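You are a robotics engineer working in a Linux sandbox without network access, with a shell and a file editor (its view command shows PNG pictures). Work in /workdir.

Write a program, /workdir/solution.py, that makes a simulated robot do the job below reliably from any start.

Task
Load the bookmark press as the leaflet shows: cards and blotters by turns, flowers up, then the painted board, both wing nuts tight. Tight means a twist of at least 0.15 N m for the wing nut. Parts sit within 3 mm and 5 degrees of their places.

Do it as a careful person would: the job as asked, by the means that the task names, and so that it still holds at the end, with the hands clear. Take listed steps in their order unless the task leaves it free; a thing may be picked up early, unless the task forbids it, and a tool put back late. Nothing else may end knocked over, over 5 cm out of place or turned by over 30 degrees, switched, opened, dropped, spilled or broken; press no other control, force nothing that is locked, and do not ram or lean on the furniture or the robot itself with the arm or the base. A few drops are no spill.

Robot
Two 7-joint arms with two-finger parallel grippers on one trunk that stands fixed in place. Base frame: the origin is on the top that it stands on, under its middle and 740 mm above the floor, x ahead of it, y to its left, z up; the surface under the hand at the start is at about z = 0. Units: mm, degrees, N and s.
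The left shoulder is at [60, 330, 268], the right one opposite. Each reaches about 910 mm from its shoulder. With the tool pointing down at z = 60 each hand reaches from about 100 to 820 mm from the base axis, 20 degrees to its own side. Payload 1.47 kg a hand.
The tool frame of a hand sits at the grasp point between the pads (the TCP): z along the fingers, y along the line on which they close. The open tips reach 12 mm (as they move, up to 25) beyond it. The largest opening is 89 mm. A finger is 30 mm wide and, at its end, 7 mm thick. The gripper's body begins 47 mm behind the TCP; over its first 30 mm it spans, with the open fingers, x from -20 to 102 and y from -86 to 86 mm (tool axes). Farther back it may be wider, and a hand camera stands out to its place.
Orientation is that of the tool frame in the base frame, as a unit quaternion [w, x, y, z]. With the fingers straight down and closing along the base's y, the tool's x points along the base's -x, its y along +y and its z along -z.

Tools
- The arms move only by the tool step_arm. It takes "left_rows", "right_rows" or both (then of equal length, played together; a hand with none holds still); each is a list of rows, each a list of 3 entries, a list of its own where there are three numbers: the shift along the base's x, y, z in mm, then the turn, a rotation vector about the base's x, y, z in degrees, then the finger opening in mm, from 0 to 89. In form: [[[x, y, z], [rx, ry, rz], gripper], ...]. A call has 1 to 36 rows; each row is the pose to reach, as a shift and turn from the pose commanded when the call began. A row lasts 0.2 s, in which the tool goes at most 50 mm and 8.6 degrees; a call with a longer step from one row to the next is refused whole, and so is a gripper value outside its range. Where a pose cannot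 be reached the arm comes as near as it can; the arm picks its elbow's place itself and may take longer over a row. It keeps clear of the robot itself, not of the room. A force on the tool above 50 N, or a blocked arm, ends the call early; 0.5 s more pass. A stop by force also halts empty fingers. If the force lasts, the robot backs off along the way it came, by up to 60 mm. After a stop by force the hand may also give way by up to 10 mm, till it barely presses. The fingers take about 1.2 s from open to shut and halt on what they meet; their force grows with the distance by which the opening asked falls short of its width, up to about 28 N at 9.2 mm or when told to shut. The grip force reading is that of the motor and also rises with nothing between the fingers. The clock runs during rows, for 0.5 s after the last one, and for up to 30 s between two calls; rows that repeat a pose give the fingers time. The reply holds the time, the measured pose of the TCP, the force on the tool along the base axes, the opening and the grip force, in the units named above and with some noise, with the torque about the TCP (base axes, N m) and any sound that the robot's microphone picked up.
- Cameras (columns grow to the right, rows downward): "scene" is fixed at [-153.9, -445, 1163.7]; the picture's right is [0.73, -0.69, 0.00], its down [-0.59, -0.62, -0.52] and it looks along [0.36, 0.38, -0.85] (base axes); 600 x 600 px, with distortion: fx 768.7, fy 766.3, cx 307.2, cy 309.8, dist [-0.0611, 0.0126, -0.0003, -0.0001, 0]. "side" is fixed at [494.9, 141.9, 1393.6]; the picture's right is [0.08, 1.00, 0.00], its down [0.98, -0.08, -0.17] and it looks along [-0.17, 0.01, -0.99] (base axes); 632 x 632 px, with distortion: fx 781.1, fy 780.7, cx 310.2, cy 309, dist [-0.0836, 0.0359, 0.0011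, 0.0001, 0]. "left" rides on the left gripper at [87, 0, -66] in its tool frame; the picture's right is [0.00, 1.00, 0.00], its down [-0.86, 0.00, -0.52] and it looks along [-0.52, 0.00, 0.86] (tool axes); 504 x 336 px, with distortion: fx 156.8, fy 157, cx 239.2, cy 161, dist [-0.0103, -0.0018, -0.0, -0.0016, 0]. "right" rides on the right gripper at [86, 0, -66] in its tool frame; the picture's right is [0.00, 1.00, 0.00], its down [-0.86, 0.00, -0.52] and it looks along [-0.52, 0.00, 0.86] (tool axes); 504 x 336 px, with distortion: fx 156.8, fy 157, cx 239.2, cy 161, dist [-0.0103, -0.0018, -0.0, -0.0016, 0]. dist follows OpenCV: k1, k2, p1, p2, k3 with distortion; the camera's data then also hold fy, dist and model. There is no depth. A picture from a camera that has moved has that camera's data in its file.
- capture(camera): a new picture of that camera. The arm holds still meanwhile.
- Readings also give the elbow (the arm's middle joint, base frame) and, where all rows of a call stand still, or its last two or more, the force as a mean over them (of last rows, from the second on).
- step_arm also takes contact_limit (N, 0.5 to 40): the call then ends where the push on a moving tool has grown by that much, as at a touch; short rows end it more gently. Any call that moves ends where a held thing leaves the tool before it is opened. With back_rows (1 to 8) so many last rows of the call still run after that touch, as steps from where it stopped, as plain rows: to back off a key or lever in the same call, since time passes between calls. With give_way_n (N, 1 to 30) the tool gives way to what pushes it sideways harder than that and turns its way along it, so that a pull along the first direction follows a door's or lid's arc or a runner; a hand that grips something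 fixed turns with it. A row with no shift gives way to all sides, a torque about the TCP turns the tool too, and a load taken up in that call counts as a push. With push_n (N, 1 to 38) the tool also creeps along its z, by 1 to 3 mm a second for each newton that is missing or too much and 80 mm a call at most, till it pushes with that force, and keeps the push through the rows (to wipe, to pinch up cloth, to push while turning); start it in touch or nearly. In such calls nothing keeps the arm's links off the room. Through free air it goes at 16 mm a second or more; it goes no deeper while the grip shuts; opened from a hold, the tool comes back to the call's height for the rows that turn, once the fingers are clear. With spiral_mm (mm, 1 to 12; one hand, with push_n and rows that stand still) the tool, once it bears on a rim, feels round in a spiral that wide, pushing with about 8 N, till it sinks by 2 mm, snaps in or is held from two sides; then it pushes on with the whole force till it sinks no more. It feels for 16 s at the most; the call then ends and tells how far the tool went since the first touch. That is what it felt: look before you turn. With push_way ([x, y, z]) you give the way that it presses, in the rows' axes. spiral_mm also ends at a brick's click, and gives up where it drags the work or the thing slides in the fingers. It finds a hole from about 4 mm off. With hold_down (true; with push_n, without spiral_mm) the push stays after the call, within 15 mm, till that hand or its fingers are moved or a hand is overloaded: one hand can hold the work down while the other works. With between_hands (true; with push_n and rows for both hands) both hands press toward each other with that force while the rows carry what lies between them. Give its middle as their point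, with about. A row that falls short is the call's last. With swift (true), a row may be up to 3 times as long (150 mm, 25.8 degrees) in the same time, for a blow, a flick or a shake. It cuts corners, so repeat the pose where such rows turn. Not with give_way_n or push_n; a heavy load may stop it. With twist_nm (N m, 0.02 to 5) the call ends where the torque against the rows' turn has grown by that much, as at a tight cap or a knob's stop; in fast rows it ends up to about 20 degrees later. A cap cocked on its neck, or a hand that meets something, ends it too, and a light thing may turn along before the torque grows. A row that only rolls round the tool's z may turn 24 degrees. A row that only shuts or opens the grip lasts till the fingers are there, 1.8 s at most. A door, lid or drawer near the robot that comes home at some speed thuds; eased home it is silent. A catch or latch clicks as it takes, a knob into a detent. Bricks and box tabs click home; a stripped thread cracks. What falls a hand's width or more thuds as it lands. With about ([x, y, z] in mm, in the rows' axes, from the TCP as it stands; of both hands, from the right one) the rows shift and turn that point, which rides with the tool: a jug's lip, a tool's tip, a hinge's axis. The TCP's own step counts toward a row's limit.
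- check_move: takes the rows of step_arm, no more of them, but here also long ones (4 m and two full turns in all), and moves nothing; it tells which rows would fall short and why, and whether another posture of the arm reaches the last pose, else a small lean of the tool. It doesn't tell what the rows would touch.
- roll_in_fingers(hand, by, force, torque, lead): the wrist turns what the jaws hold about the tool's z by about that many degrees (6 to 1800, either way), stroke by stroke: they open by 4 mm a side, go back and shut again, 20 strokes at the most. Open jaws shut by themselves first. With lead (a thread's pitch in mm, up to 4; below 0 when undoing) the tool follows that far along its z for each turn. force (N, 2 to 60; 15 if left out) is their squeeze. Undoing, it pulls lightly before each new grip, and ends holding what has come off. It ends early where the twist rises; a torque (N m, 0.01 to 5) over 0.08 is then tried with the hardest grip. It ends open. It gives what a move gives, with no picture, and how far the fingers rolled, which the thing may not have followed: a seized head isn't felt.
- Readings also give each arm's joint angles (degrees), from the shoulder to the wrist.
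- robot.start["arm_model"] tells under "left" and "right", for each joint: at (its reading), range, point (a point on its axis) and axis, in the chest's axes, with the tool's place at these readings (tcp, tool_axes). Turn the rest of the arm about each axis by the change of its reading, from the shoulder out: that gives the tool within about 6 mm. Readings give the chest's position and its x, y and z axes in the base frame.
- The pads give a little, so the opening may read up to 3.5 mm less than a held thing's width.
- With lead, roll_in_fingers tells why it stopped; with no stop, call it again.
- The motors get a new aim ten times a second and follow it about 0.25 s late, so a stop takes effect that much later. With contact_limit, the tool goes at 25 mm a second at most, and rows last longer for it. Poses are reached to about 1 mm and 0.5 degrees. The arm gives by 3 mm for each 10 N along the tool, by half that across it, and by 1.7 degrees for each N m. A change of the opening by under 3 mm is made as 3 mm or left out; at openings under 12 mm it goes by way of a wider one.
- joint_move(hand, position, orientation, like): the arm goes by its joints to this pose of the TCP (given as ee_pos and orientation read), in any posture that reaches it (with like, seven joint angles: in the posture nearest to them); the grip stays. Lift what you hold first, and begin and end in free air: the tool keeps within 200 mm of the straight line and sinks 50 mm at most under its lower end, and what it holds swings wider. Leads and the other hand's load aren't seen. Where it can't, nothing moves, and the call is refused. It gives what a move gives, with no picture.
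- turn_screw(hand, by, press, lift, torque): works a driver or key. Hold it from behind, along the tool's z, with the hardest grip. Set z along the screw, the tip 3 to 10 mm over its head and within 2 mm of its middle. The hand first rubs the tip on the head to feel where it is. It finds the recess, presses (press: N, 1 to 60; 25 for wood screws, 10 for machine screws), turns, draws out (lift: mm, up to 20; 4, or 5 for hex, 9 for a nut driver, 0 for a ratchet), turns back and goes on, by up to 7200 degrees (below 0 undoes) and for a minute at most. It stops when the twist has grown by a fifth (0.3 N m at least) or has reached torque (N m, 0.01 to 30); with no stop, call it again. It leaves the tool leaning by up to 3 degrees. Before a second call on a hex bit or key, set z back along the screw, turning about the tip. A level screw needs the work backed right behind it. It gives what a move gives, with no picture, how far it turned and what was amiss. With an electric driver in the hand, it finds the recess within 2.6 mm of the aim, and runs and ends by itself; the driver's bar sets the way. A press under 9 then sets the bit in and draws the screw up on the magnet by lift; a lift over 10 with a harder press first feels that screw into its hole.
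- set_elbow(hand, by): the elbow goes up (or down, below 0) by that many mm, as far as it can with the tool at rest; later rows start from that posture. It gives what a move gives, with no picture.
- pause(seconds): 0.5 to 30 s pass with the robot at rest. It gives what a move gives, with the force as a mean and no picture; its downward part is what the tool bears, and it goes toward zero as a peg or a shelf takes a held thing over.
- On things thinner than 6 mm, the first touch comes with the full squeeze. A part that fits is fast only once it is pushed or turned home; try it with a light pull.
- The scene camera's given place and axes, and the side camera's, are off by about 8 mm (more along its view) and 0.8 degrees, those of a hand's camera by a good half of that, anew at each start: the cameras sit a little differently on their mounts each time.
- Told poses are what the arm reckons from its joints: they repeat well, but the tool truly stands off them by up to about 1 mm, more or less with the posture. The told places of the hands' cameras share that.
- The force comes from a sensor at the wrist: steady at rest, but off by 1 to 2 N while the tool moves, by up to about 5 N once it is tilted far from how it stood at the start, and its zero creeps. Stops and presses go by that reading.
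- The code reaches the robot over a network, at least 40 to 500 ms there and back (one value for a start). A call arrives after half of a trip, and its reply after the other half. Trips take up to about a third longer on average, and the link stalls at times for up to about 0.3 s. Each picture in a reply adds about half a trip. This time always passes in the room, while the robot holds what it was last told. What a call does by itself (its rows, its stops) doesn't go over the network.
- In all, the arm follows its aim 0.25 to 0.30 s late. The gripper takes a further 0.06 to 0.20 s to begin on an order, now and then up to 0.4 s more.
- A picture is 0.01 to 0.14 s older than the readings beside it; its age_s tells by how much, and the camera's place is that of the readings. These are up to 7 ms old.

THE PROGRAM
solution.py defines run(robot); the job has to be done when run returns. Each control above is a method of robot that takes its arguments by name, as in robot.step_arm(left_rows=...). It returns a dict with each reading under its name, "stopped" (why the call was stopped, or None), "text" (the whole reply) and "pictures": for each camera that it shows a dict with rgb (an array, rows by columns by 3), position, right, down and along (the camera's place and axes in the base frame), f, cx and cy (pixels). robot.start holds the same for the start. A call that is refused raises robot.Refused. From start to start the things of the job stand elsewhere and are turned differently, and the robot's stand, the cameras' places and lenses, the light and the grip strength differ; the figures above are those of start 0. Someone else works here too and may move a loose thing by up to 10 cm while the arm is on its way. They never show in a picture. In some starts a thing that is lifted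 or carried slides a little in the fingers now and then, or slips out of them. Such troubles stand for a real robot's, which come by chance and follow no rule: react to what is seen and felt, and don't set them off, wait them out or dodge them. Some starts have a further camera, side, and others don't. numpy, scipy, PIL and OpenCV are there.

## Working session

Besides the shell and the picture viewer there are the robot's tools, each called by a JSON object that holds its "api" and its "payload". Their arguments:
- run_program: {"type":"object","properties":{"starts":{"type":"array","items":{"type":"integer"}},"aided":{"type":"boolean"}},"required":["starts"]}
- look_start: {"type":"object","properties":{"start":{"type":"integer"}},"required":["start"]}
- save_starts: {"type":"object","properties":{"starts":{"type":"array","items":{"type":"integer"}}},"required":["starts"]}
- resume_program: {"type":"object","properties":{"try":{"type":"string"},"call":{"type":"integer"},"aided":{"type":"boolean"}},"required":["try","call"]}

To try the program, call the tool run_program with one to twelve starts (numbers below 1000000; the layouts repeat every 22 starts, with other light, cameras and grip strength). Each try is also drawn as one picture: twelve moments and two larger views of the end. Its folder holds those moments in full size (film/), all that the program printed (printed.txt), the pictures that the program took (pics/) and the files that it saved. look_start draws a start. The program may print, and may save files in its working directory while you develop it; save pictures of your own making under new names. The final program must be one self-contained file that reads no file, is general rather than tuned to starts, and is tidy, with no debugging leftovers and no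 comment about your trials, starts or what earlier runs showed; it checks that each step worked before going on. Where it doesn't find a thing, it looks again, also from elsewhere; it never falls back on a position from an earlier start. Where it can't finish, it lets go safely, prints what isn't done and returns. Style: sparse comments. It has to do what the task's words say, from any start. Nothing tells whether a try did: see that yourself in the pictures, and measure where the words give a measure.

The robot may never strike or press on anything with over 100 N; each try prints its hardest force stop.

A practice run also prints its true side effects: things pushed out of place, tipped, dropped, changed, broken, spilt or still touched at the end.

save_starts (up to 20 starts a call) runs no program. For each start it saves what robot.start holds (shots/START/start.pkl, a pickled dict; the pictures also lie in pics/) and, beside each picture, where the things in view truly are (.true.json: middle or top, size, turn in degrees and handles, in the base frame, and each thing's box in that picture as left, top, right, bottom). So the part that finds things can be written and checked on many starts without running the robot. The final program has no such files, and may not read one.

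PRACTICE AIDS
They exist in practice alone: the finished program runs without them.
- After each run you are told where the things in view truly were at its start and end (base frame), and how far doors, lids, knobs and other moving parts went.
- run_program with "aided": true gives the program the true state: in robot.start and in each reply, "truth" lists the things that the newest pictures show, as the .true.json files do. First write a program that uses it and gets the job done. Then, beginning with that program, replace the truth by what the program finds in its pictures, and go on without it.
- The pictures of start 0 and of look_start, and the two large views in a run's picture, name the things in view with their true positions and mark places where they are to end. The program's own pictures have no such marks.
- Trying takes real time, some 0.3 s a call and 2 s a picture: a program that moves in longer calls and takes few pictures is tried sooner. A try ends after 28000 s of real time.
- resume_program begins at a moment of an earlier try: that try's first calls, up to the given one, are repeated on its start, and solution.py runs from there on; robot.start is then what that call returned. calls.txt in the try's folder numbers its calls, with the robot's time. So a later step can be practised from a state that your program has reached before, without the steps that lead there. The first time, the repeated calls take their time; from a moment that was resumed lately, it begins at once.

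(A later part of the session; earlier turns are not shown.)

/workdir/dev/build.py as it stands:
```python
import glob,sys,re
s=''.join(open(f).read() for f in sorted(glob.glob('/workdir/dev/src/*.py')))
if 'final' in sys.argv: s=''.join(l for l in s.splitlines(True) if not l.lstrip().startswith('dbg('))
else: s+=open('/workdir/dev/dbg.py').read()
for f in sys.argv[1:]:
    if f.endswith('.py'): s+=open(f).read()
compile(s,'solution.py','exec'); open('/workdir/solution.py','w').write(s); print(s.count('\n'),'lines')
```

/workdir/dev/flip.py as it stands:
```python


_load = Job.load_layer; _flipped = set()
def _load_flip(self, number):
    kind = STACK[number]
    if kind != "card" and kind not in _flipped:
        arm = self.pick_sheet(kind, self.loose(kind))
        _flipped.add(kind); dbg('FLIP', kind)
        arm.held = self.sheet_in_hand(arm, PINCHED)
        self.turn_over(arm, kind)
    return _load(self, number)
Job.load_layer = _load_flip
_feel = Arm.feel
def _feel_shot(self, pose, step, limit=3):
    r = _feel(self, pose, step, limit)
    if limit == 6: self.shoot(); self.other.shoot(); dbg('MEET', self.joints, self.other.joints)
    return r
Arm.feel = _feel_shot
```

```bash
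cd /workdir && n=$(grep -n "^FLIP" runs/034_start238/out.txt | cut -d: -f1); sed -n "$n,$((n+42))p" runs/034_start238/out.txt | cut -c1-190; grep -h "^flowers\|^MEET" runs/034*/out.txt; grep -B1 "^flowers" runs/034_start238/out.txt
```

```text
FLIP daisy
shot 37
held [ 4.96 0.45 -14.48 0.09 -0.01 0. ] 1.0
  r 266.5 [ 340.1 -299.9 300.4 179.89 0.23 -0. ] 56.0 [0.3, -0.1, -0.2] 0.01   
  elbow [ -5.8 -40. 8.7 138.9 5.6 80.6 0.1] 1.7717852808116277
  l 269.3 [339.5 301.2 299.6 179.89 -0.34 0. ] 65.5 [-0.1, 0.4, 0.4] 0.0   
  l 273.1 [340. 80.5 300.4 179.84 0.32 90.16] 65.5 [1.0, -0.3, 0.2] -0.19   
  r 276.3 [ 340.5 -79.9 300.7 -179.92 0.08 -90. ] 56.0 [-0.1, -0.1, 0.4] -0.02   
  r 277.7 [ 340.3 0.1 299.9 -179.92 0.08 -89.84] 56.0 [-0.2, 0.6, -0.1] -0.04   
  l 278.7 [294.7 59. 298.6 179.84 0.32 90.16] 65.5 [1.0, -0.4, 0.6] -0.18   
  l 280.9 [295.2 28.6 299.1 179.84 0.32 90.16] 65.5 [1.2, -0.1, 0.1] -0.22 {'contact_limit': 6}  
shot 38
shot 39
MEET [ 8.7 -30.2 7. 166.3 103.1 82.5 -46.9] [ 28.8 -17.8 -8.6 155.9 104. 74.5 -50.7]
  l 283.6 [ 295.2 28.5 298.8 -179.68 -0. 90.16] 56.0 [2.0, 1.4, 0.4] -0.14   
  r 284.6 [ 340. -0.4 299.7 -179.76 -0.08 -89.84] 66.1 [-0.1, 0.1, 0.2] -0.01   
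  r 289.2 [ 340. -299.3 299.1 179.89 0.11 -0.34] 66.1 [0.3, 0.1, -0.1] 0.0   
  l 293.8 [340. 300. 300. 180. -0.11 0.11] 56.0 [-0.1, 0.3, 0.3] 0.02   
  r 297.6 [ 384.9 -514.2 329.6 149.98 -0.36 -0.02] 66.1 [0.5, 0.3, -0.3] 0.01   
  l 300.6 [340.3 360.2 39.3 179.89 0.34 0.11] 56.0 [0.1, 0.5, 0.5] 0.02   
  elbow [-25. -12.3 21.6 167.1 11.2 24.5 -14.1] 0.9048912974841414
  l 302.9 [340.3 359.6 21.9 179.89 0.34 0.11] 56.0 [-0.2, 0.3, 1.4] 0.01 {'contact_limit': 3} stopped in row 9 (left hand): touch 
  l 303.9 [340.3 359.6 21.8 179.89 0.34 0.11] 66.1 [-0.1, 0.5, 0.8] 0.01   
  l 304.9 [339.6 359.7 51.7 179.89 0.34 0.11] 66.1 [-0.2, 0.4, 0.5] 0.01   
TROUBLE the daisy lay face down
  r 306.8 [ 384.7 -515.3 329.6 149.98 -0.36 -0.02] 88.7 [0.3, 0.3, -0.3] 0.01   
  l 310.0 [ 329.2 600.1 329.8 -134.97 -0.11 -0.04] 66.1 [-0.2, 0.3, 0.5] 0.01   
  r 312.9 [ 310.2 -155.2 129.7 179.77 -0.34 0.34] 88.7 [0.5, 0.3, 0.0] 0.01   
  elbow [ 9.3 -26.3 26.5 157.1 15.4 48.3 23.2] 5.848736620864997
shot 40
  r 317.6 [ 314.1 -186.1 129.4 -39.98 -0.44 -0.21] 88.7 [0.0, 0.2, -0.2] 0.01   
  elbow [ 33.4 -27.3 -3.8 160.1 -3. 47.2 -108. ] 0.20921401542477724
shot 41
  r 321.8 [ 313.9 -177.9 130.2 -163.79 -0.19 -0.26] 88.7 [-0.1, 0.0, 0.0] 0.0   
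  r 325.6 [ 313.2 -170.1 130.4 79.7 -0.23 0.1 ] 88.7 [0.2, -0.1, -0.1] 0.01   
  elbow [-11.5 -34.8 44.8 157.3 30.5 53.1 108.5] 24.9952262494935
  raised [ 11.6 -27.3 21.4 158.6 13.4 47.9 121.9] [ 313.1 -170.1 130.1 79.93 -0.15 0.18]
shot 42
fit card 3 [ 349.25 -154.45 19.06 91.05 -0.1 -0. ] 0.88 0.97 1.0
bolts [54 54] [46 44]
press right 1 [ 349.25 -154.45 18. 91.05 0. 0. ]  ('T', [349.0, -154.0, 25.0], 91.0, 0)
fallen daisy [ 63.51 -115.9 44.94 -39.01 23.68 11.75] -0.83
truly ('T', [380.0, 360.0, 9.0], 0.0, 180) ('T', [349.0, -154.0, 25.0], 91.0, 0)
MEET [ 9.7 -30.2 5.9 166.5 103. 82.4 -47.1] [ 20.5 -18.1 -0.4 156.3 105.2 76.4 -50. ]
flowers 0.012920971
MEET [ 17.3 -30.6 -2. 166.8 101. 78.8 -47.4] [ 54.1 -21.2 -32.2 155.8 101.1 66.3 -52.3]
flowers 0.15880479
MEET [ 8.7 -30.2 7. 166.3 103.1 82.5 -46.9] [ 28.8 -17.8 -8.6 155.9 104. 74.5 -50.7]
flowers 0.017597387
MEET [ 41. -33.9 -23. 166.1 96.9 66. -47.5] [ 43.3 -19.2 -22.2 156. 102.7 70.3 -51.7]
flowers 0.14847562
shot 61
flowers 0.017597387
--
shot 85
flowers 0.14847562
```

```bash
cd /workdir && python dev/build.py dev/flip.py
```

```text
1967 lines
```

{"api": "run_program", "payload": {"starts": [222,231,229,115,131,129,123,130], "aided": true}}

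```text
start 222: the program ran to its end; ended at 2726 s after 1881 calls; force stops 0; side effects: none; picture: runs/035_start222/film.png
truly, at the start (base frame, mm): press base middle [324.0, 97.0, 25.0], turned 17.0 degrees; corrugated card middle [242.0, 450.0, 20.0], turned -100.0 degrees; daisy blotter middle [259.0, -184.0, 19.0], turned -77.0 degrees; corrugated card middle [327.0, 436.0, 20.0], turned -100.0 degrees; fern blotter middle [343.0, -167.0, 19.0], turned -76.0 degrees; corrugated card middle [412.0, 422.0, 20.0], turned -100.0 degrees; painted board middle [348.0, -111.0, 26.0], turned -165.0 degrees; wing nut middle [199.0, -84.0, 11.0], turned -169.0 degrees; wing nut middle [170.0, -273.0, 9.0], turned -15.0 degrees; bookmark press leaflet middle [623.0, 36.0, 133.0], turned -87.0 degrees; blotter tray middle [319.0, -172.0, 9.0], turned -77.0 degrees
truly, at the end (base frame, mm): press base middle [324.0, 97.0, 25.0], turned 17.0 degrees; corrugated card middle [240.0, 449.0, 20.0], turned -102.0 degrees; daisy blotter middle [323.0, 98.0, 19.0], turned -163.0 degrees; corrugated card middle [323.0, 97.0, 23.0], turned -163.0 degrees; fern blotter middle [280.0, 215.0, 1.0], turned 177.0 degrees; corrugated card middle [324.0, 97.0, 16.0], turned -163.0 degrees; painted board middle [488.0, -350.0, 6.0], turned -165.0 degrees; wing nut middle [199.0, -84.0, 11.0], turned -169.0 degrees; wing nut middle [170.0, -273.0, 9.0], turned -15.0 degrees; card tray middle [329.0, 436.0, 9.0], turned -100.0 degrees
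Looking again: the daisy lay face down.
Looking again: the daisy lay face down.
Looking again: the daisy is askew in the fingers.
Looking again: the fern lay face down.
Looking again: the left hand did not arrive (stopped in row 11 (left hand): the held thing left the tool; the commanded pose is now the measured one).
Looking again: the fern lay face down.
Looking again: the right hand did not arrive (stopped in row 13 (right hand): the held thing left the tool; the commanded pose is now the measured one).
Looking again: the fern is not where it was.
Looking again: the fern does not stay in the fingers.
Looking again: the fern does not stay in the fingers.
Looking again: the fern is not where it was.
Looking again: the fern is not where it was.
Looking again: the left hand finds no way there.
Looking again: the fern is not where it was.
Stopped: the fern is not where it was. Not done: layer 4 (fern), layer 5 (card), layer 6 (board), the first wing nut, the second wing nut.

start 231: the program ran to its end; ended at 5942 s after 3934 calls; force stops 0; side effects: none; picture: runs/035_start231/film.png
truly, at the start (base frame, mm): press base middle [242.0, 171.0, 25.0], turned -86.0 degrees; corrugated card middle [256.0, 456.0, 20.0], turned -83.0 degrees; daisy blotter middle [250.0, -118.0, 19.0], turned -96.0 degrees; corrugated card middle [341.0, 467.0, 20.0], turned -83.0 degrees; fern blotter middle [335.0, -127.0, 20.0], turned -96.0 degrees; corrugated card middle [427.0, 477.0, 20.0], turned -83.0 degrees; painted board middle [388.0, -162.0, 25.0], turned -113.0 degrees; wing nut middle [147.0, -81.0, 8.0], turned 119.0 degrees; wing nut middle [201.0, -346.0, 5.0], turned 147.0 degrees; blotter tray middle [311.0, -125.0, 9.0], turned -96.0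 degrees; bookmark press leaflet middle [630.0, 249.0, 133.0], turned -91.0 degrees
truly, at the end (base frame, mm): press base middle [224.0, 167.0, 25.0], turned -76.0 degrees; corrugated card middle [223.0, 168.0, 29.0], turned -76.0 degrees; daisy blotter middle [224.0, 166.0, 19.0], turned 104.0 degrees; corrugated card middle [223.0, 168.0, 22.0], turned -76.0 degrees; fern blotter middle [223.0, 168.0, 26.0], turned 104.0 degrees; corrugated card middle [224.0, 168.0, 16.0], turned -76.0 degrees; painted board middle [224.0, 167.0, 37.0], turned -76.0 degrees; wing nut middle [400.0, 135.0, 10.0], turned 135.0 degrees; wing nut middle [244.0, 88.0, 52.0], turned -71.0 degrees; card tray middle [341.0, 467.0, 9.0], turned -83.0 degrees
Looking again: the daisy lay face down.
Looking again: the left hand did not arrive (stopped in row 3 (left hand): the held thing left the tool; the commanded pose is now the measured one).
Looking again: the daisy lay face down.
Looking again: the right hand did not arrive (stopped in row 9 (right hand): the held thing left the tool; the commanded pose is now the measured one).
Looking again: the left hand did not arrive (stopped in row 9 (left hand): the held thing left the tool; the commanded pose is now the measured one).
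Looking again: the fern lay face down.
Looking again: the left hand did not arrive (stopped in row 7 (left hand): the held thing left the tool; the commanded pose is now the measured one).
Looking again: the fern is not where it was.
Looking again: the right hand did not arrive (stopped in row 17 (right hand): the held thing left the tool; the commanded pose is now the measured one).
Looking again: the fern is not where it was.
Looking again: the fern is not where it was.
Looking again: the fern lay face down.
Looking again: the fern is not where it was.
Looking again: the fern is not where it was.
Looking again: the board lay face down.
Looking again: the board slipped out.
Looking again: the board is not where it was.
Looking again: the left hand did not arrive (stopped in row 4 (left hand): the held thing left the tool; the commanded pose is now the measured one).
Looking again: no board is to be seen.
Looking again: the right hand did not arrive (stopped in row 8 (right hand): the held thing left the tool; the commanded pose is now the measured one).
Looking again: no board is to be seen.
Looking again: the board lay face down.
Looking again: the right hand finds no way there.
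Looking again: the left hand finds no way there.
Looking again: the left hand finds no way there.
Looking again: the left hand finds no way there.
Looking again: the left hand finds no way there.
Looking again: the left hand finds no way there.
Looking again: the left hand finds no way there.
Looking again: the left hand finds no way there.
Looking again: the left hand finds no way there.
Looking again: the left hand finds no way there.
Looking again: the left hand finds no way there.
Stopped: the left hand finds no way there. Not done: the second wing nut.

start 229: the program ran to its end; ended at 1791 s after 1203 calls; force stops 0; side effects: none; picture: runs/035_start229/film.png
truly, at the start (base frame, mm): press base middle [175.0, -132.0, 25.0], turned 6.0 degrees; corrugated card middle [201.0, 101.0, 20.0], turned -77.0 degrees; daisy blotter middle [293.0, -330.0, 19.0], turned -90.0 degrees; corrugated card middle [285.0, 119.0, 20.0], turned -77.0 degrees; fern blotter middle [379.0, -330.0, 19.0], turned -90.0 degrees; corrugated card middle [368.0, 138.0, 20.0], turned -77.0 degrees; painted board middle [435.0, -441.0, 20.0], turned -104.0 degrees; wing nut middle [153.0, -267.0, 5.0], turned 110.0 degrees; wing nut middle [178.0, -521.0, 5.0], turned 131.0 degrees; bookmark press leaflet middle [624.0, -50.0, 133.0], turned -90.0 degrees; card tray middle [285.0, 119.0, 9.0], turned -77.0 degrees; blotter tray middle [355.0, -330.0, 9.0], turned -90.0 degrees
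truly, at the end (base frame, mm): press base middle [196.0, -121.0, 25.0], turned 13.0 degrees; corrugated card middle [196.0, -121.0, 29.0], turned 12.0 degrees; daisy blotter middle [195.0, -121.0, 19.0], turned 12.0 degrees; corrugated card middle [196.0, -121.0, 22.0], turned 12.0 degrees; fern blotter middle [196.0, -121.0, 26.0], turned 12.0 degrees; corrugated card middle [196.0, -120.0, 16.0], turned -168.0 degrees; painted board middle [197.0, -121.0, 37.0], turned 13.0 degrees; wing nut middle [116.0, -139.0, 52.0], turned 132.0 degrees; wing nut middle [276.0, -103.0, 52.0], turned 88.0 degrees; blotter tray middle [355.0, -329.0, 9.0], turned -90.0 degrees
Looking again: the right hand did not arrive (stopped in row 4 (right hand): the held thing left the tool; the commanded pose is now the measured one).
Looking again: the right hand did not arrive (stopped in row 5 (right hand): the held thing left the tool; the commanded pose is now the measured one).
Looking again: the right hand did not arrive (stopped in row 7 (right hand): the held thing left the tool; the commanded pose is now the measured one).
Looking again: the right hand did not arrive (stopped in row 9 (right hand): the held thing left the tool; the commanded pose is now the measured one).
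Looking again: the right hand did not arrive (stopped in row 18 (right hand): the held thing left the tool; the commanded pose is now the measured one).
The press is loaded and both wing nuts are tight.

start 115: the program ran to its end; ended at 2522 s after 1711 calls; force stops 0; side effects: none; picture: runs/035_start115/film.png
truly, at the start (base frame, mm): press base middle [72.0, 130.0, 25.0], turned 1.0 degrees; corrugated card middle [210.0, 468.0, 20.0], turned -95.0 degrees; daisy blotter middle [243.0, -80.0, 19.0], turned -90.0 degrees; corrugated card middle [296.0, 461.0, 20.0], turned -95.0 degrees; fern blotter middle [329.0, -80.0, 19.0], turned -90.0 degrees; corrugated card middle [381.0, 454.0, 20.0], turned -95.0 degrees; painted board middle [416.0, -134.0, 25.0], turned 162.0 degrees; wing nut middle [200.0, 61.0, 9.0], turned -16.0 degrees; wing nut middle [37.0, -142.0, 5.0], turned -144.0 degrees; bookmark press leaflet middle [574.0, 200.0, 133.0], turned -90.0 degrees; blotter tray middle [305.0, -80.0, 9.0], turned -90.0 degrees
truly, at the end (base frame, mm): press base middle [286.0, 207.0, 25.0], turned 31.0 degrees; corrugated card middle [286.0, 207.0, 29.0], turned -149.0 degrees; daisy blotter middle [286.0, 207.0, 19.0], turned 31.0 degrees; corrugated card middle [285.0, 207.0, 22.0], turned -149.0 degrees; fern blotter middle [286.0, 207.0, 26.0], turned -149.0 degrees; corrugated card middle [286.0, 208.0, 16.0], turned -149.0 degrees; painted board middle [286.0, 207.0, 37.0], turned 31.0 degrees; wing nut middle [356.0, 249.0, 52.0], turned -160.0 degrees; wing nut middle [216.0, 164.0, 52.0], turned 135.0 degrees; card tray middle [296.0, 461.0, 9.0], turned -95.0 degrees
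Looking again: the daisy lay face down.
Looking again: the daisy lay face down.
Looking again: the fern lay face down.
Looking again: the fern lay face down.
Looking again: the fern is not where it was.
Looking again: the board lay face down.
Looking again: the board lay face down.
The press is loaded and both wing nuts are tight.

start 131: the program ran to its end; ended at 2735 s after 1686 calls; force stops 0; side effects: none; picture: runs/035_start131/film.png
truly, at the start (base frame, mm): press base middle [374.0, 243.0, 25.0], turned -144.0 degrees; corrugated card middle [225.0, 478.0, 20.0], turned -91.0 degrees; daisy blotter middle [293.0, -130.0, 19.0], turned -90.0 degrees; corrugated card middle [311.0, 477.0, 20.0], turned -91.0 degrees; fern blotter middle [379.0, -130.0, 22.0], turned -89.0 degrees; corrugated card middle [397.0, 475.0, 20.0], turned -91.0 degrees; painted board middle [441.0, -43.0, 23.0], turned 64.0 degrees; wing nut middle [360.0, 100.0, 5.0], turned 47.0 degrees; wing nut middle [108.0, -147.0, 5.0], turned 71.0 degrees; blotter tray middle [355.0, -130.0, 9.0], turned -90.0 degrees; bookmark press leaflet middle [627.0, 172.0, 133.0], turned -90.0 degrees; card tray middle [311.0, 477.0, 9.0], turned -91.0 degrees
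truly, at the end (base frame, mm): press base middle [374.0, 243.0, 25.0], turned -145.0 degrees; corrugated card middle [223.0, 481.0, 20.0], turned -92.0 degrees; daisy blotter middle [373.0, 243.0, 19.0], turned 35.0 degrees; corrugated card middle [374.0, 243.0, 23.0], turned -145.0 degrees; fern blotter middle [162.0, 120.0, 1.0], turned -15.0 degrees; corrugated card middle [374.0, 243.0, 16.0], turned -145.0 degrees; painted board middle [501.0, -342.0, 6.0], turned -176.0 degrees; wing nut middle [360.0, 100.0, 5.0], turned 47.0 degrees; wing nut middle [108.0, -147.0, 5.0], turned 71.0 degrees; card tray middle [309.0, 479.0, 9.0], turned -91.0 degrees
Looking again: the daisy lay face down.
Looking again: the daisy lay face down.
Looking again: the fern lay face down.
Looking again: the fern lay face down.
Looking again: the fern does not stay in the fingers.
Looking again: the fern is not where it was.
Looking again: the fern is not where it was.
Looking again: the fern is not where it was.
Looking again: the fern does not stay in the fingers.
Looking again: the fern is not where it was.
Looking again: the fern is not where it was.
Looking again: the fern is not where it was.
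Looking again: the fern is not where it was.
Stopped: the fern is not where it was. Not done: layer 4 (fern), layer 5 (card), layer 6 (board), the first wing nut, the second wing nut.

start 129: the program ran to its end; ended at 2599 s after 1896 calls; force stops 0; side effects: none; picture: runs/035_start129/film.png
truly, at the start (base frame, mm): press base middle [373.0, 144.0, 25.0], turned 126.0 degrees; corrugated card middle [204.0, 472.0, 20.0], turned -90.0 degrees; daisy blotter middle [233.0, -141.0, 19.0], turned -91.0 degrees; corrugated card middle [290.0, 473.0, 20.0], turned -90.0 degrees; fern blotter middle [318.0, -147.0, 25.0], turned -91.0 degrees; corrugated card middle [376.0, 473.0, 20.0], turned -90.0 degrees; painted board middle [339.0, -211.0, 25.0], turned -140.0 degrees; wing nut middle [179.0, 61.0, 5.0], turned -167.0 degrees; wing nut middle [35.0, -111.0, 5.0], turned 131.0 degrees; bookmark press leaflet middle [581.0, 161.0, 133.0], turned -91.0 degrees; blotter tray middle [295.0, -146.0, 9.0], turned -92.0 degrees
truly, at the end (base frame, mm): press base middle [373.0, 144.0, 25.0], turned 126.0 degrees; corrugated card middle [203.0, 471.0, 20.0], turned -90.0 degrees; daisy blotter middle [374.0, 144.0, 19.0], turned 126.0 degrees; corrugated card middle [373.0, 144.0, 23.0], turned 126.0 degrees; fern blotter middle [322.0, -360.0, 1.0], turned 180.0 degrees; corrugated card middle [373.0, 144.0, 16.0], turned 126.0 degrees; painted board middle [538.0, -273.0, 6.0], turned -110.0 degrees; wing nut middle [179.0, 61.0, 5.0], turned -167.0 degrees; wing nut middle [35.0, -111.0, 5.0], turned 131.0 degrees; card tray middle [289.0, 472.0, 9.0], turned -90.0 degrees
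Looking again: the daisy lay face down.
Looking again: the left hand did not arrive (stopped in row 8 (left hand): the held thing left the tool; the commanded pose is now the measured one).
Looking again: the daisy did not pass from hand to hand.
Looking again: the daisy lay face down.
Looking again: the right hand did not arrive (stopped in row 9 (right hand): the held thing left the tool; the commanded pose is now the measured one).
Looking again: the fern lay face down.
Looking again: the left hand did not arrive (stopped in row 18 (left hand): the held thing left the tool; the commanded pose is now the measured one).
Looking again: the fern does not stay in the fingers.
Looking again: the fern does not lie still.
Looking again: the fern is not where it was.
Looking again: the fern is not where it was.
Looking again: the left hand did not arrive (stopped in row 12 (left hand): the held thing left the tool; the commanded pose is now the measured one).
Looking again: the fern is not where it was.
Looking again: the fern is not where it was.
Looking again: the fern lay face down.
Looking again: the fern is not where it was.
Stopped: the fern is not where it was. Not done: layer 4 (fern), layer 5 (card), layer 6 (board), the first wing nut, the second wing nut.

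start 123: the program ran to its end; ended at 2794 s after 1681 calls; force stops 0; side effects: none; picture: runs/035_start123/film.png
truly, at the start (base frame, mm): press base middle [229.0, -92.0, 25.0], turned 41.0 degrees; corrugated card middle [200.0, 171.0, 20.0], turned -88.0 degrees; daisy blotter middle [293.0, -430.0, 19.0], turned -90.0 degrees; corrugated card middle [286.0, 173.0, 20.0], turned -88.0 degrees; fern blotter middle [379.0, -430.0, 19.0], turned -90.0 degrees; corrugated card middle [372.0, 176.0, 20.0], turned -88.0 degrees; painted board middle [417.0, -411.0, 26.0], turned 69.0 degrees; wing nut middle [220.0, -314.0, 12.0], turned 162.0 degrees; wing nut middle [123.0, -604.0, 5.0], turned 106.0 degrees; bookmark press leaflet middle [614.0, -46.0, 133.0], turned -91.0 degrees; blotter tray middle [355.0, -430.0, 9.0], turned -90.0 degrees; card tray middle [286.0, 173.0, 9.0], turned -88.0 degrees
truly, at the end (base frame, mm): press base middle [235.0, -98.0, 25.0], turned 52.0 degrees; corrugated card middle [236.0, -99.0, 29.0], turned -128.0 degrees; daisy blotter middle [236.0, -98.0, 19.0], turned 52.0 degrees; corrugated card middle [235.0, -98.0, 22.0], turned -128.0 degrees; fern blotter middle [235.0, -99.0, 26.0], turned 52.0 degrees; corrugated card middle [236.0, -98.0, 16.0], turned -128.0 degrees; painted board middle [236.0, -98.0, 37.0], turned -128.0 degrees; wing nut middle [286.0, -34.0, 52.0], turned 103.0 degrees; wing nut middle [184.0, -162.0, 52.0], turned -42.0 degrees; blotter tray middle [350.0, -463.0, 9.0], turned -100.0 degrees
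Looking again: the daisy lay face down.
Looking again: the daisy lay face down.
Looking again: the fern lay face down.
Looking again: the fern lay face down.
Looking again: the fern is not where it was.
Looking again: the right hand did not arrive (stopped in row 12 (right hand): the held thing left the tool; the commanded pose is now the measured one).
Looking again: the right hand did not arrive (stopped in row 11 (right hand): the held thing left the tool; the commanded pose is now the measured one).
Looking again: the right hand did not arrive (stopped in row 14 (right hand): the held thing left the tool; the commanded pose is now the measured one).
Looking again: the right hand did not arrive (stopped in row 3 (right hand): the held thing left the tool; the commanded pose is now the measured one).
The press is loaded and both wing nuts are tight.

start 130: the program ran to its end; ended at 2614 s after 1767 calls; force stops 0; side effects: none; picture: runs/035_start130/film.png
truly, at the start (base frame, mm): press base middle [289.0, 62.0, 25.0], turned 15.0 degrees; corrugated card middle [223.0, 298.0, 20.0], turned -87.0 degrees; daisy blotter middle [293.0, -230.0, 19.0], turned -90.0 degrees; corrugated card middle [309.0, 302.0, 20.0], turned -87.0 degrees; fern blotter middle [379.0, -230.0, 19.0], turned -90.0 degrees; corrugated card middle [395.0, 306.0, 20.0], turned -87.0 degrees; painted board middle [427.0, -243.0, 26.0], turned 77.0 degrees; wing nut middle [36.0, -84.0, 5.0], turned -103.0 degrees; wing nut middle [123.0, -255.0, 5.0], turned 8.0 degrees; bookmark press leaflet middle [627.0, 62.0, 133.0], turned -91.0 degrees; blotter tray middle [355.0, -230.0, 9.0], turned -90.0 degrees
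truly, at the end (base frame, mm): press base middle [289.0, 68.0, 25.0], turned 33.0 degrees; corrugated card middle [288.0, 68.0, 29.0], turned -147.0 degrees; daisy blotter middle [289.0, 68.0, 19.0], turned 33.0 degrees; corrugated card middle [288.0, 68.0, 16.0], turned -147.0 degrees; fern blotter middle [288.0, 68.0, 26.0], turned 33.0 degrees; corrugated card middle [288.0, 68.0, 22.0], turned -147.0 degrees; painted board middle [288.0, 68.0, 37.0], turned -147.0 degrees; wing nut middle [220.0, 23.0, 52.0], turned -60.0 degrees; wing nut middle [358.0, 112.0, 52.0], turned 106.0 degrees; blotter tray middle [355.0, -230.0, 9.0], turned -90.0 degrees; card tray middle [309.0, 302.0, 9.0], turned -87.0 degrees
Looking again: the card does not go over the bolts.
Looking again: the right hand finds no way there.
Looking again: the daisy lay face down.
Looking again: the daisy lay face down.
Looking again: the fern lay face down.
Looking again: the fern lay face down.
Looking again: the fern is not where it was.
Looking again: the card is askew in the fingers.
Looking again: the board lay face down.
Looking again: the board lay face down.
The press is loaded and both wing nuts are tight.
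```

```bash
cd /workdir; n=$(grep -n "^FLIP fern" runs/035_start131/out.txt | cut -d: -f1); tail -n +$n runs/035_start131/out.txt | awk '/^shot/{s=$2; next} /^(TROUBLE|fit fern|sheet|grasp|survey|flowers)/{print "#"s" "$0}' | cut -c1-170 | head -90
```

```text
#105 TROUBLE the fern lay face down
#119 survey {'fern': [[568.0, 532.0, 120.0], [296.0, 544.0, 176.0], [260.0, 484.0, 116.0], [292.0, 408.0, 0.0], [184.0, 480.0, 88.0], [404.0, -100.0, 0.0], [408.0, -196.0
#124 fit fern 2 [580.9 539.71 2.12 119.81 0.22 0.84] 1.0 1.0 1.0
#124 sheet [580.9 539.71 2.12 119.81 0.22 0.84] ('T', [581.0, 541.0, 1.0], 120.0, 180)
#124 grasp [ 4. -0. 20.18 180. -0. 0. ] [0. 0. 0. 0. 0. 0. 0. 0. 0. 0. 0. 0. 0. 0. 0. 0. 0. 0.]
#125 fit fern 1 [580.89 540. 2.32 119.85 0.04 0. ] 1.0 1.0 1.0
#127 flowers 0.006862071
#129 TROUBLE the fern lay face down
#143 survey {'fern': [[164.0, 116.0, 164.0], [292.0, 404.0, 0.0], [188.0, 480.0, 88.0], [404.0, -100.0, 0.0], [260.0, 488.0, 116.0], [408.0, -196.0, 0.0], [292.0, 544.0, 
#148 fit fern 2 [185.75 442.73 21.29 86.6 -5.65 0.99] 0.35 0.77 0.88
#148 fit fern 2 [185.78 442.97 21.44 86.58 -5.62 1.04] 0.35 0.77 0.88
#148 fit fern 2 [184.95 513.34 7.8 88.76 0.35 6.1 ] 0.51 0.82 0.95
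#148 fit fern 2 [254.59 398.77 25.49 37.69 -9.44 25.41] 0.13 0.56 0.63
#148 fit fern 2 [253.77 403.76 29.08 42.97 -11.99 23.15] 0.12 0.54 0.62
#148 fit fern 2 [250.28 393.24 15.73 9.57 -5.31 -24.55] 0.31 0.66 0.41
#148 fit fern 2 [265.57 401.24 23.53 22.46 3.96 44.8 ] 0.12 0.5 0.69
#148 fit fern 2 [247.11 389.26 12.7 12.14 -7.62 -29.73] 0.34 0.7 0.38
#148 fit fern 2 [256.15 451.6 39. 1.06 -2.77 31.04] 0.25 0.63 0.46
#148 sheet [184.95 513.34 7.8 88.76 0.35 6.1 ] ('T', [162.0, 120.0, 1.0], -15.0, 0)
#148 grasp [ 3.98 0.4 17.52 180. -0. 0. ] [0.5 0.5 0.5 0.5 0.5 0.5 0.5 0.5 0.5 0.5 0.5 0.5 0.49 0.49 0.39 0.26 0.13 0.2 ]
#149 fit fern 1 [184.38 513.6 7.98 88.75 0.36 6.1 ] 0.5 0.82 0.97
#151 fit fern 2 [184.4 513.7 9.34 88.67 0.12 5.8 ] 0.47 0.86 0.83
#151 fit fern 2 [183.43 450.26 12.52 88.97 2.04 -0.07] 0.45 0.95 0.85
#151 fit fern 2 [183.4 450.03 12.44 88.96 1.99 -0.02] 0.45 0.95 0.85
#151 fit fern 2 [183.46 450.39 12.62 88.97 2.02 -0.13] 0.46 0.95 0.85
#151 fit fern 2 [185.02 455.84 12.84 84.98 -4.74 5.25] 0.27 0.77 0.82
#151 fit fern 2 [183.48 449.75 12.72 88.92 1.75 -0.12] 0.47 0.95 0.85
#151 fit fern 2 [183.41 450.03 12.51 88.98 1.99 0.5 ] 0.47 0.95 0.85
#151 fit fern 2 [183.46 450.55 12.83 88.95 1.95 -0.82] 0.45 0.95 0.85
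#151 fit fern 2 [291.78 518.59 59.95 -0.48 0.72 0.23] 0.12 0.58 0.85
#151 sheet [184.4 513.7 9.34 88.67 0.12 5.8 ] ('T', [162.0, 120.0, 1.0], -15.0, 0)
#151 grasp [ 14. 1.39 13.73 180. 0. 5.8 ] [0.5 0.5 0.5 0.5 0.5 0.5 0.5 0.5 0.5 0.5 0.5 0.49 0.48 0.49 0.36 0.25 0.12 0.19]
#152 fit fern 1 [184.52 513.46 9.53 88.65 0.14 5.8 ] 0.5 0.82 0.95
#154 fit fern 2 [183.82 514.66 9.03 88.63 0.06 6.01] 0.48 0.84 0.85
#154 fit fern 2 [182.91 450.65 12.22 88.93 1.93 0.15] 0.47 0.96 0.85
#154 fit fern 2 [182.91 450.64 12.19 88.93 1.95 0.18] 0.47 0.96 0.85
#154 fit fern 2 [186.47 455.53 18.51 86.69 0. -0.04] 0.19 0.75 0.8
#154 fit fern 2 [185.17 457.12 13.64 84.63 -5.12 5.1 ] 0.26 0.75 0.81
#154 fit fern 2 [186.57 455.68 18.74 86.7 -0.14 -0.17] 0.19 0.75 0.8
#154 fit fern 2 [183.99 478.92 20.8 89.42 9.03 1.7 ] 0.31 0.84 0.92
#154 fit fern 2 [182.94 450.89 12.58 88.92 1.82 -0.59] 0.48 0.96 0.85
#154 fit fern 2 [289.27 453.04 43.08 4.79 -5.34 36.67] 0.31 0.92 0.0
#154 sheet [183.82 514.66 9.03 88.63 0.06 6.01] ('T', [162.0, 120.0, 1.0], -15.0, 0)
#154 grasp [ 4. 0.25 16.17 180. -0. -0. ] [0.5 0.5 0.5 0.5 0.5 0.5 0.5 0.5 0.5 0.5 0.5 0.5 0.5 0.5 0.38 0.24 0.12 0.19]
#155 fit fern 1 [184.11 514.22 9.21 88.62 0.08 6.01] 0.5 0.82 0.97
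#157 fit fern 2 [183.95 514.48 9.53 88.65 0.15 5.49] 0.48 0.82 0.85
#157 fit fern 2 [186.03 455. 17.49 87.26 0.2 -0.4 ] 0.24 0.78 0.82
#157 fit fern 2 [183.04 450.32 12.33 88.92 1.85 0.62] 0.48 0.95 0.85
#157 fit fern 2 [186.32 455.03 17.57 87.27 0.05 -0.36] 0.24 0.77 0.8
#157 fit fern 2 [185.05 457.2 13.65 84.7 -5.1 5.28] 0.25 0.75 0.79
#157 fit fern 2 [186.73 455.53 18.77 86.87 -0.23 -0.29] 0.2 0.75 0.76
#157 fit fern 2 [183.95 479.06 21.03 89.34 8.69 0.79] 0.3 0.83 0.93
#157 fit fern 2 [182.09 445.7 12.96 88.5 0.22 -0.66] 0.48 0.94 0.86
#157 fit fern 2 [291.55 519.2 60.29 -0.55 0.93 -0.04] 0.16 0.58 0.87
#157 sheet [183.95 514.48 9.53 88.65 0.15 5.49] ('T', [162.0, 120.0, 1.0], -15.0, 0)
#157 grasp [ 14. 1.32 13.74 180. 0. 5.49] [0.5 0.5 0.5 0.5 0.5 0.5 0.5 0.5 0.5 0.5 0.5 0.5 0.49 0.49 0.37 0.27 0.12 0.19]
#158 fit fern 1 [183.56 514.2 9.74 88.63 0.16 5.48] 0.49 0.82 0.96
#160 fit fern 2 [183.62 514.36 9.37 88.61 0.08 5.27] 0.48 0.83 0.85
#160 fit fern 2 [185.76 454.25 17.19 87.15 0.14 0.15] 0.24 0.71 0.82
#160 fit fern 2 [182.68 450.22 12.08 88.87 1.89 0.32] 0.47 0.94 0.85
#160 fit fern 2 [182.77 450.6 12.27 88.89 1.91 0.21] 0.47 0.94 0.85
#160 fit fern 2 [182.62 450.19 11.68 89.01 2.18 1.11] 0.47 0.94 0.85
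#160 fit fern 2 [182.75 450.37 12.28 88.87 1.81 0.2 ] 0.47 0.94 0.85
#160 fit fern 2 [185.85 454.3 17.31 87.06 0.17 0.88] 0.21 0.71 0.81
#160 fit fern 2 [182.71 450.56 12.47 88.86 1.79 -0.47] 0.47 0.94 0.85
#160 fit fern 2 [291.23 519.38 60.48 -0.78 1.17 0.06] 0.17 0.56 0.87
#160 sheet [183.62 514.36 9.37 88.61 0.08 5.27] ('T', [162.0, 120.0, 1.0], -15.0, 0)
#160 grasp [ 14. 1.27 13.74 180. 0. 5.27] [0.5 0.5 0.5 0.5 0.5 0.5 0.5 0.5 0.5 0.5 0.5 0.5 0.5 0.5 0.38 0.27 0.14 0.22]
#161 fit fern 1 [183.66 514.31 9.5 88.58 0.09 5.27] 0.5 0.82 0.95
#161 TROUBLE the fern does not stay in the fingers
#175 survey {'fern': [[184.0, 480.0, 88.0], [260.0, 488.0, 116.0], [296.0, 548.0, 176.0], [288.0, 408.0, 0.0], [168.0, 116.0, 164.0], [404.0, -100.0, 0.0], [408.0, -196.0
#180 fit fern 2 [184.7 443.96 22.33 86.47 -5.9 0.76] 0.35 0.76 0.87
#180 fit fern 2 [183.13 478.37 21.04 89.6 7.46 -8.66] 0.17 0.81 0.94
#180 fit fern 2 [223.78 478.72 21.37 87.9 -0.04 0.06] 0.84 1.0 0.0
#180 fit fern 2 [180.16 405.6 8.62 88.38 -0.18 2.84] 0.01 0.71 0.96
#180 fit fern 2 [180.26 405.25 10.49 88.59 1.14 -0.58] 0.01 0.7 0.96
#180 fit fern 2 [181.32 430.66 19.51 87.9 -8.41 -0.69] 0.25 0.94 0.94
#180 fit fern 2 [178.8 376.65 3.7 88.76 1.93 22.66] 0.01 0.61 0.79
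#180 fit fern 2 [172.86 394.53 28.45 88.43 0.15 -41.55] 0.04 0.45 0.71
#180 fit fern 2 [283.27 446.49 32.28 1.34 -4.03 34.08] 0.31 0.7 0.56
#180 sheet [184.7 443.96 22.33 86.47 -5.9 0.76] ('T', [162.0, 120.0, 1.0], -15.0, 0)
#180 grasp [ 74. 0.18 13.8 179.72 -20. 0.81] [0.5 0.5 0.5 0.5 0.5 0.5 0.43 0.38 0.41 0.5 0.5 0.5 0.5 0.5 0.5 0.5 0.5 0.5 ]
#181 fit fern 1 [186.93 449.61 22.87 86.7 -5.83 0.76] 0.52 0.96 0.74
#183 fit fern 2 [184.32 442.71 -5.78 84. 10.41 3.95] 0.08 0.68 0.89
#183 fit fern 2 [184.27 478.77 18.31 90.8 10.09 -1.61] 0.28 0.88 0.93
#183 fit fern 2 [184.18 478.65 17.85 90.85 10.34 -1.54] 0.27 0.88 0.93
#183 fit fern 2 [184.32 478.8 18.55 90.77 9.95 -1.6 ] 0.29 0.88 0.93
#183 fit fern 2 [184.08 478.75 17.62 90.91 10.58 -1.62] 0.28 0.88 0.92
#183 fit fern 2 [185.06 467.45 24.34 85.27 -12.11 -6.29] 0.24 0.81 0.9
#183 fit fern 2 [184.47 478.81 18.61 90.74 9.9 -0.36] 0.29 0.88 0.93
```

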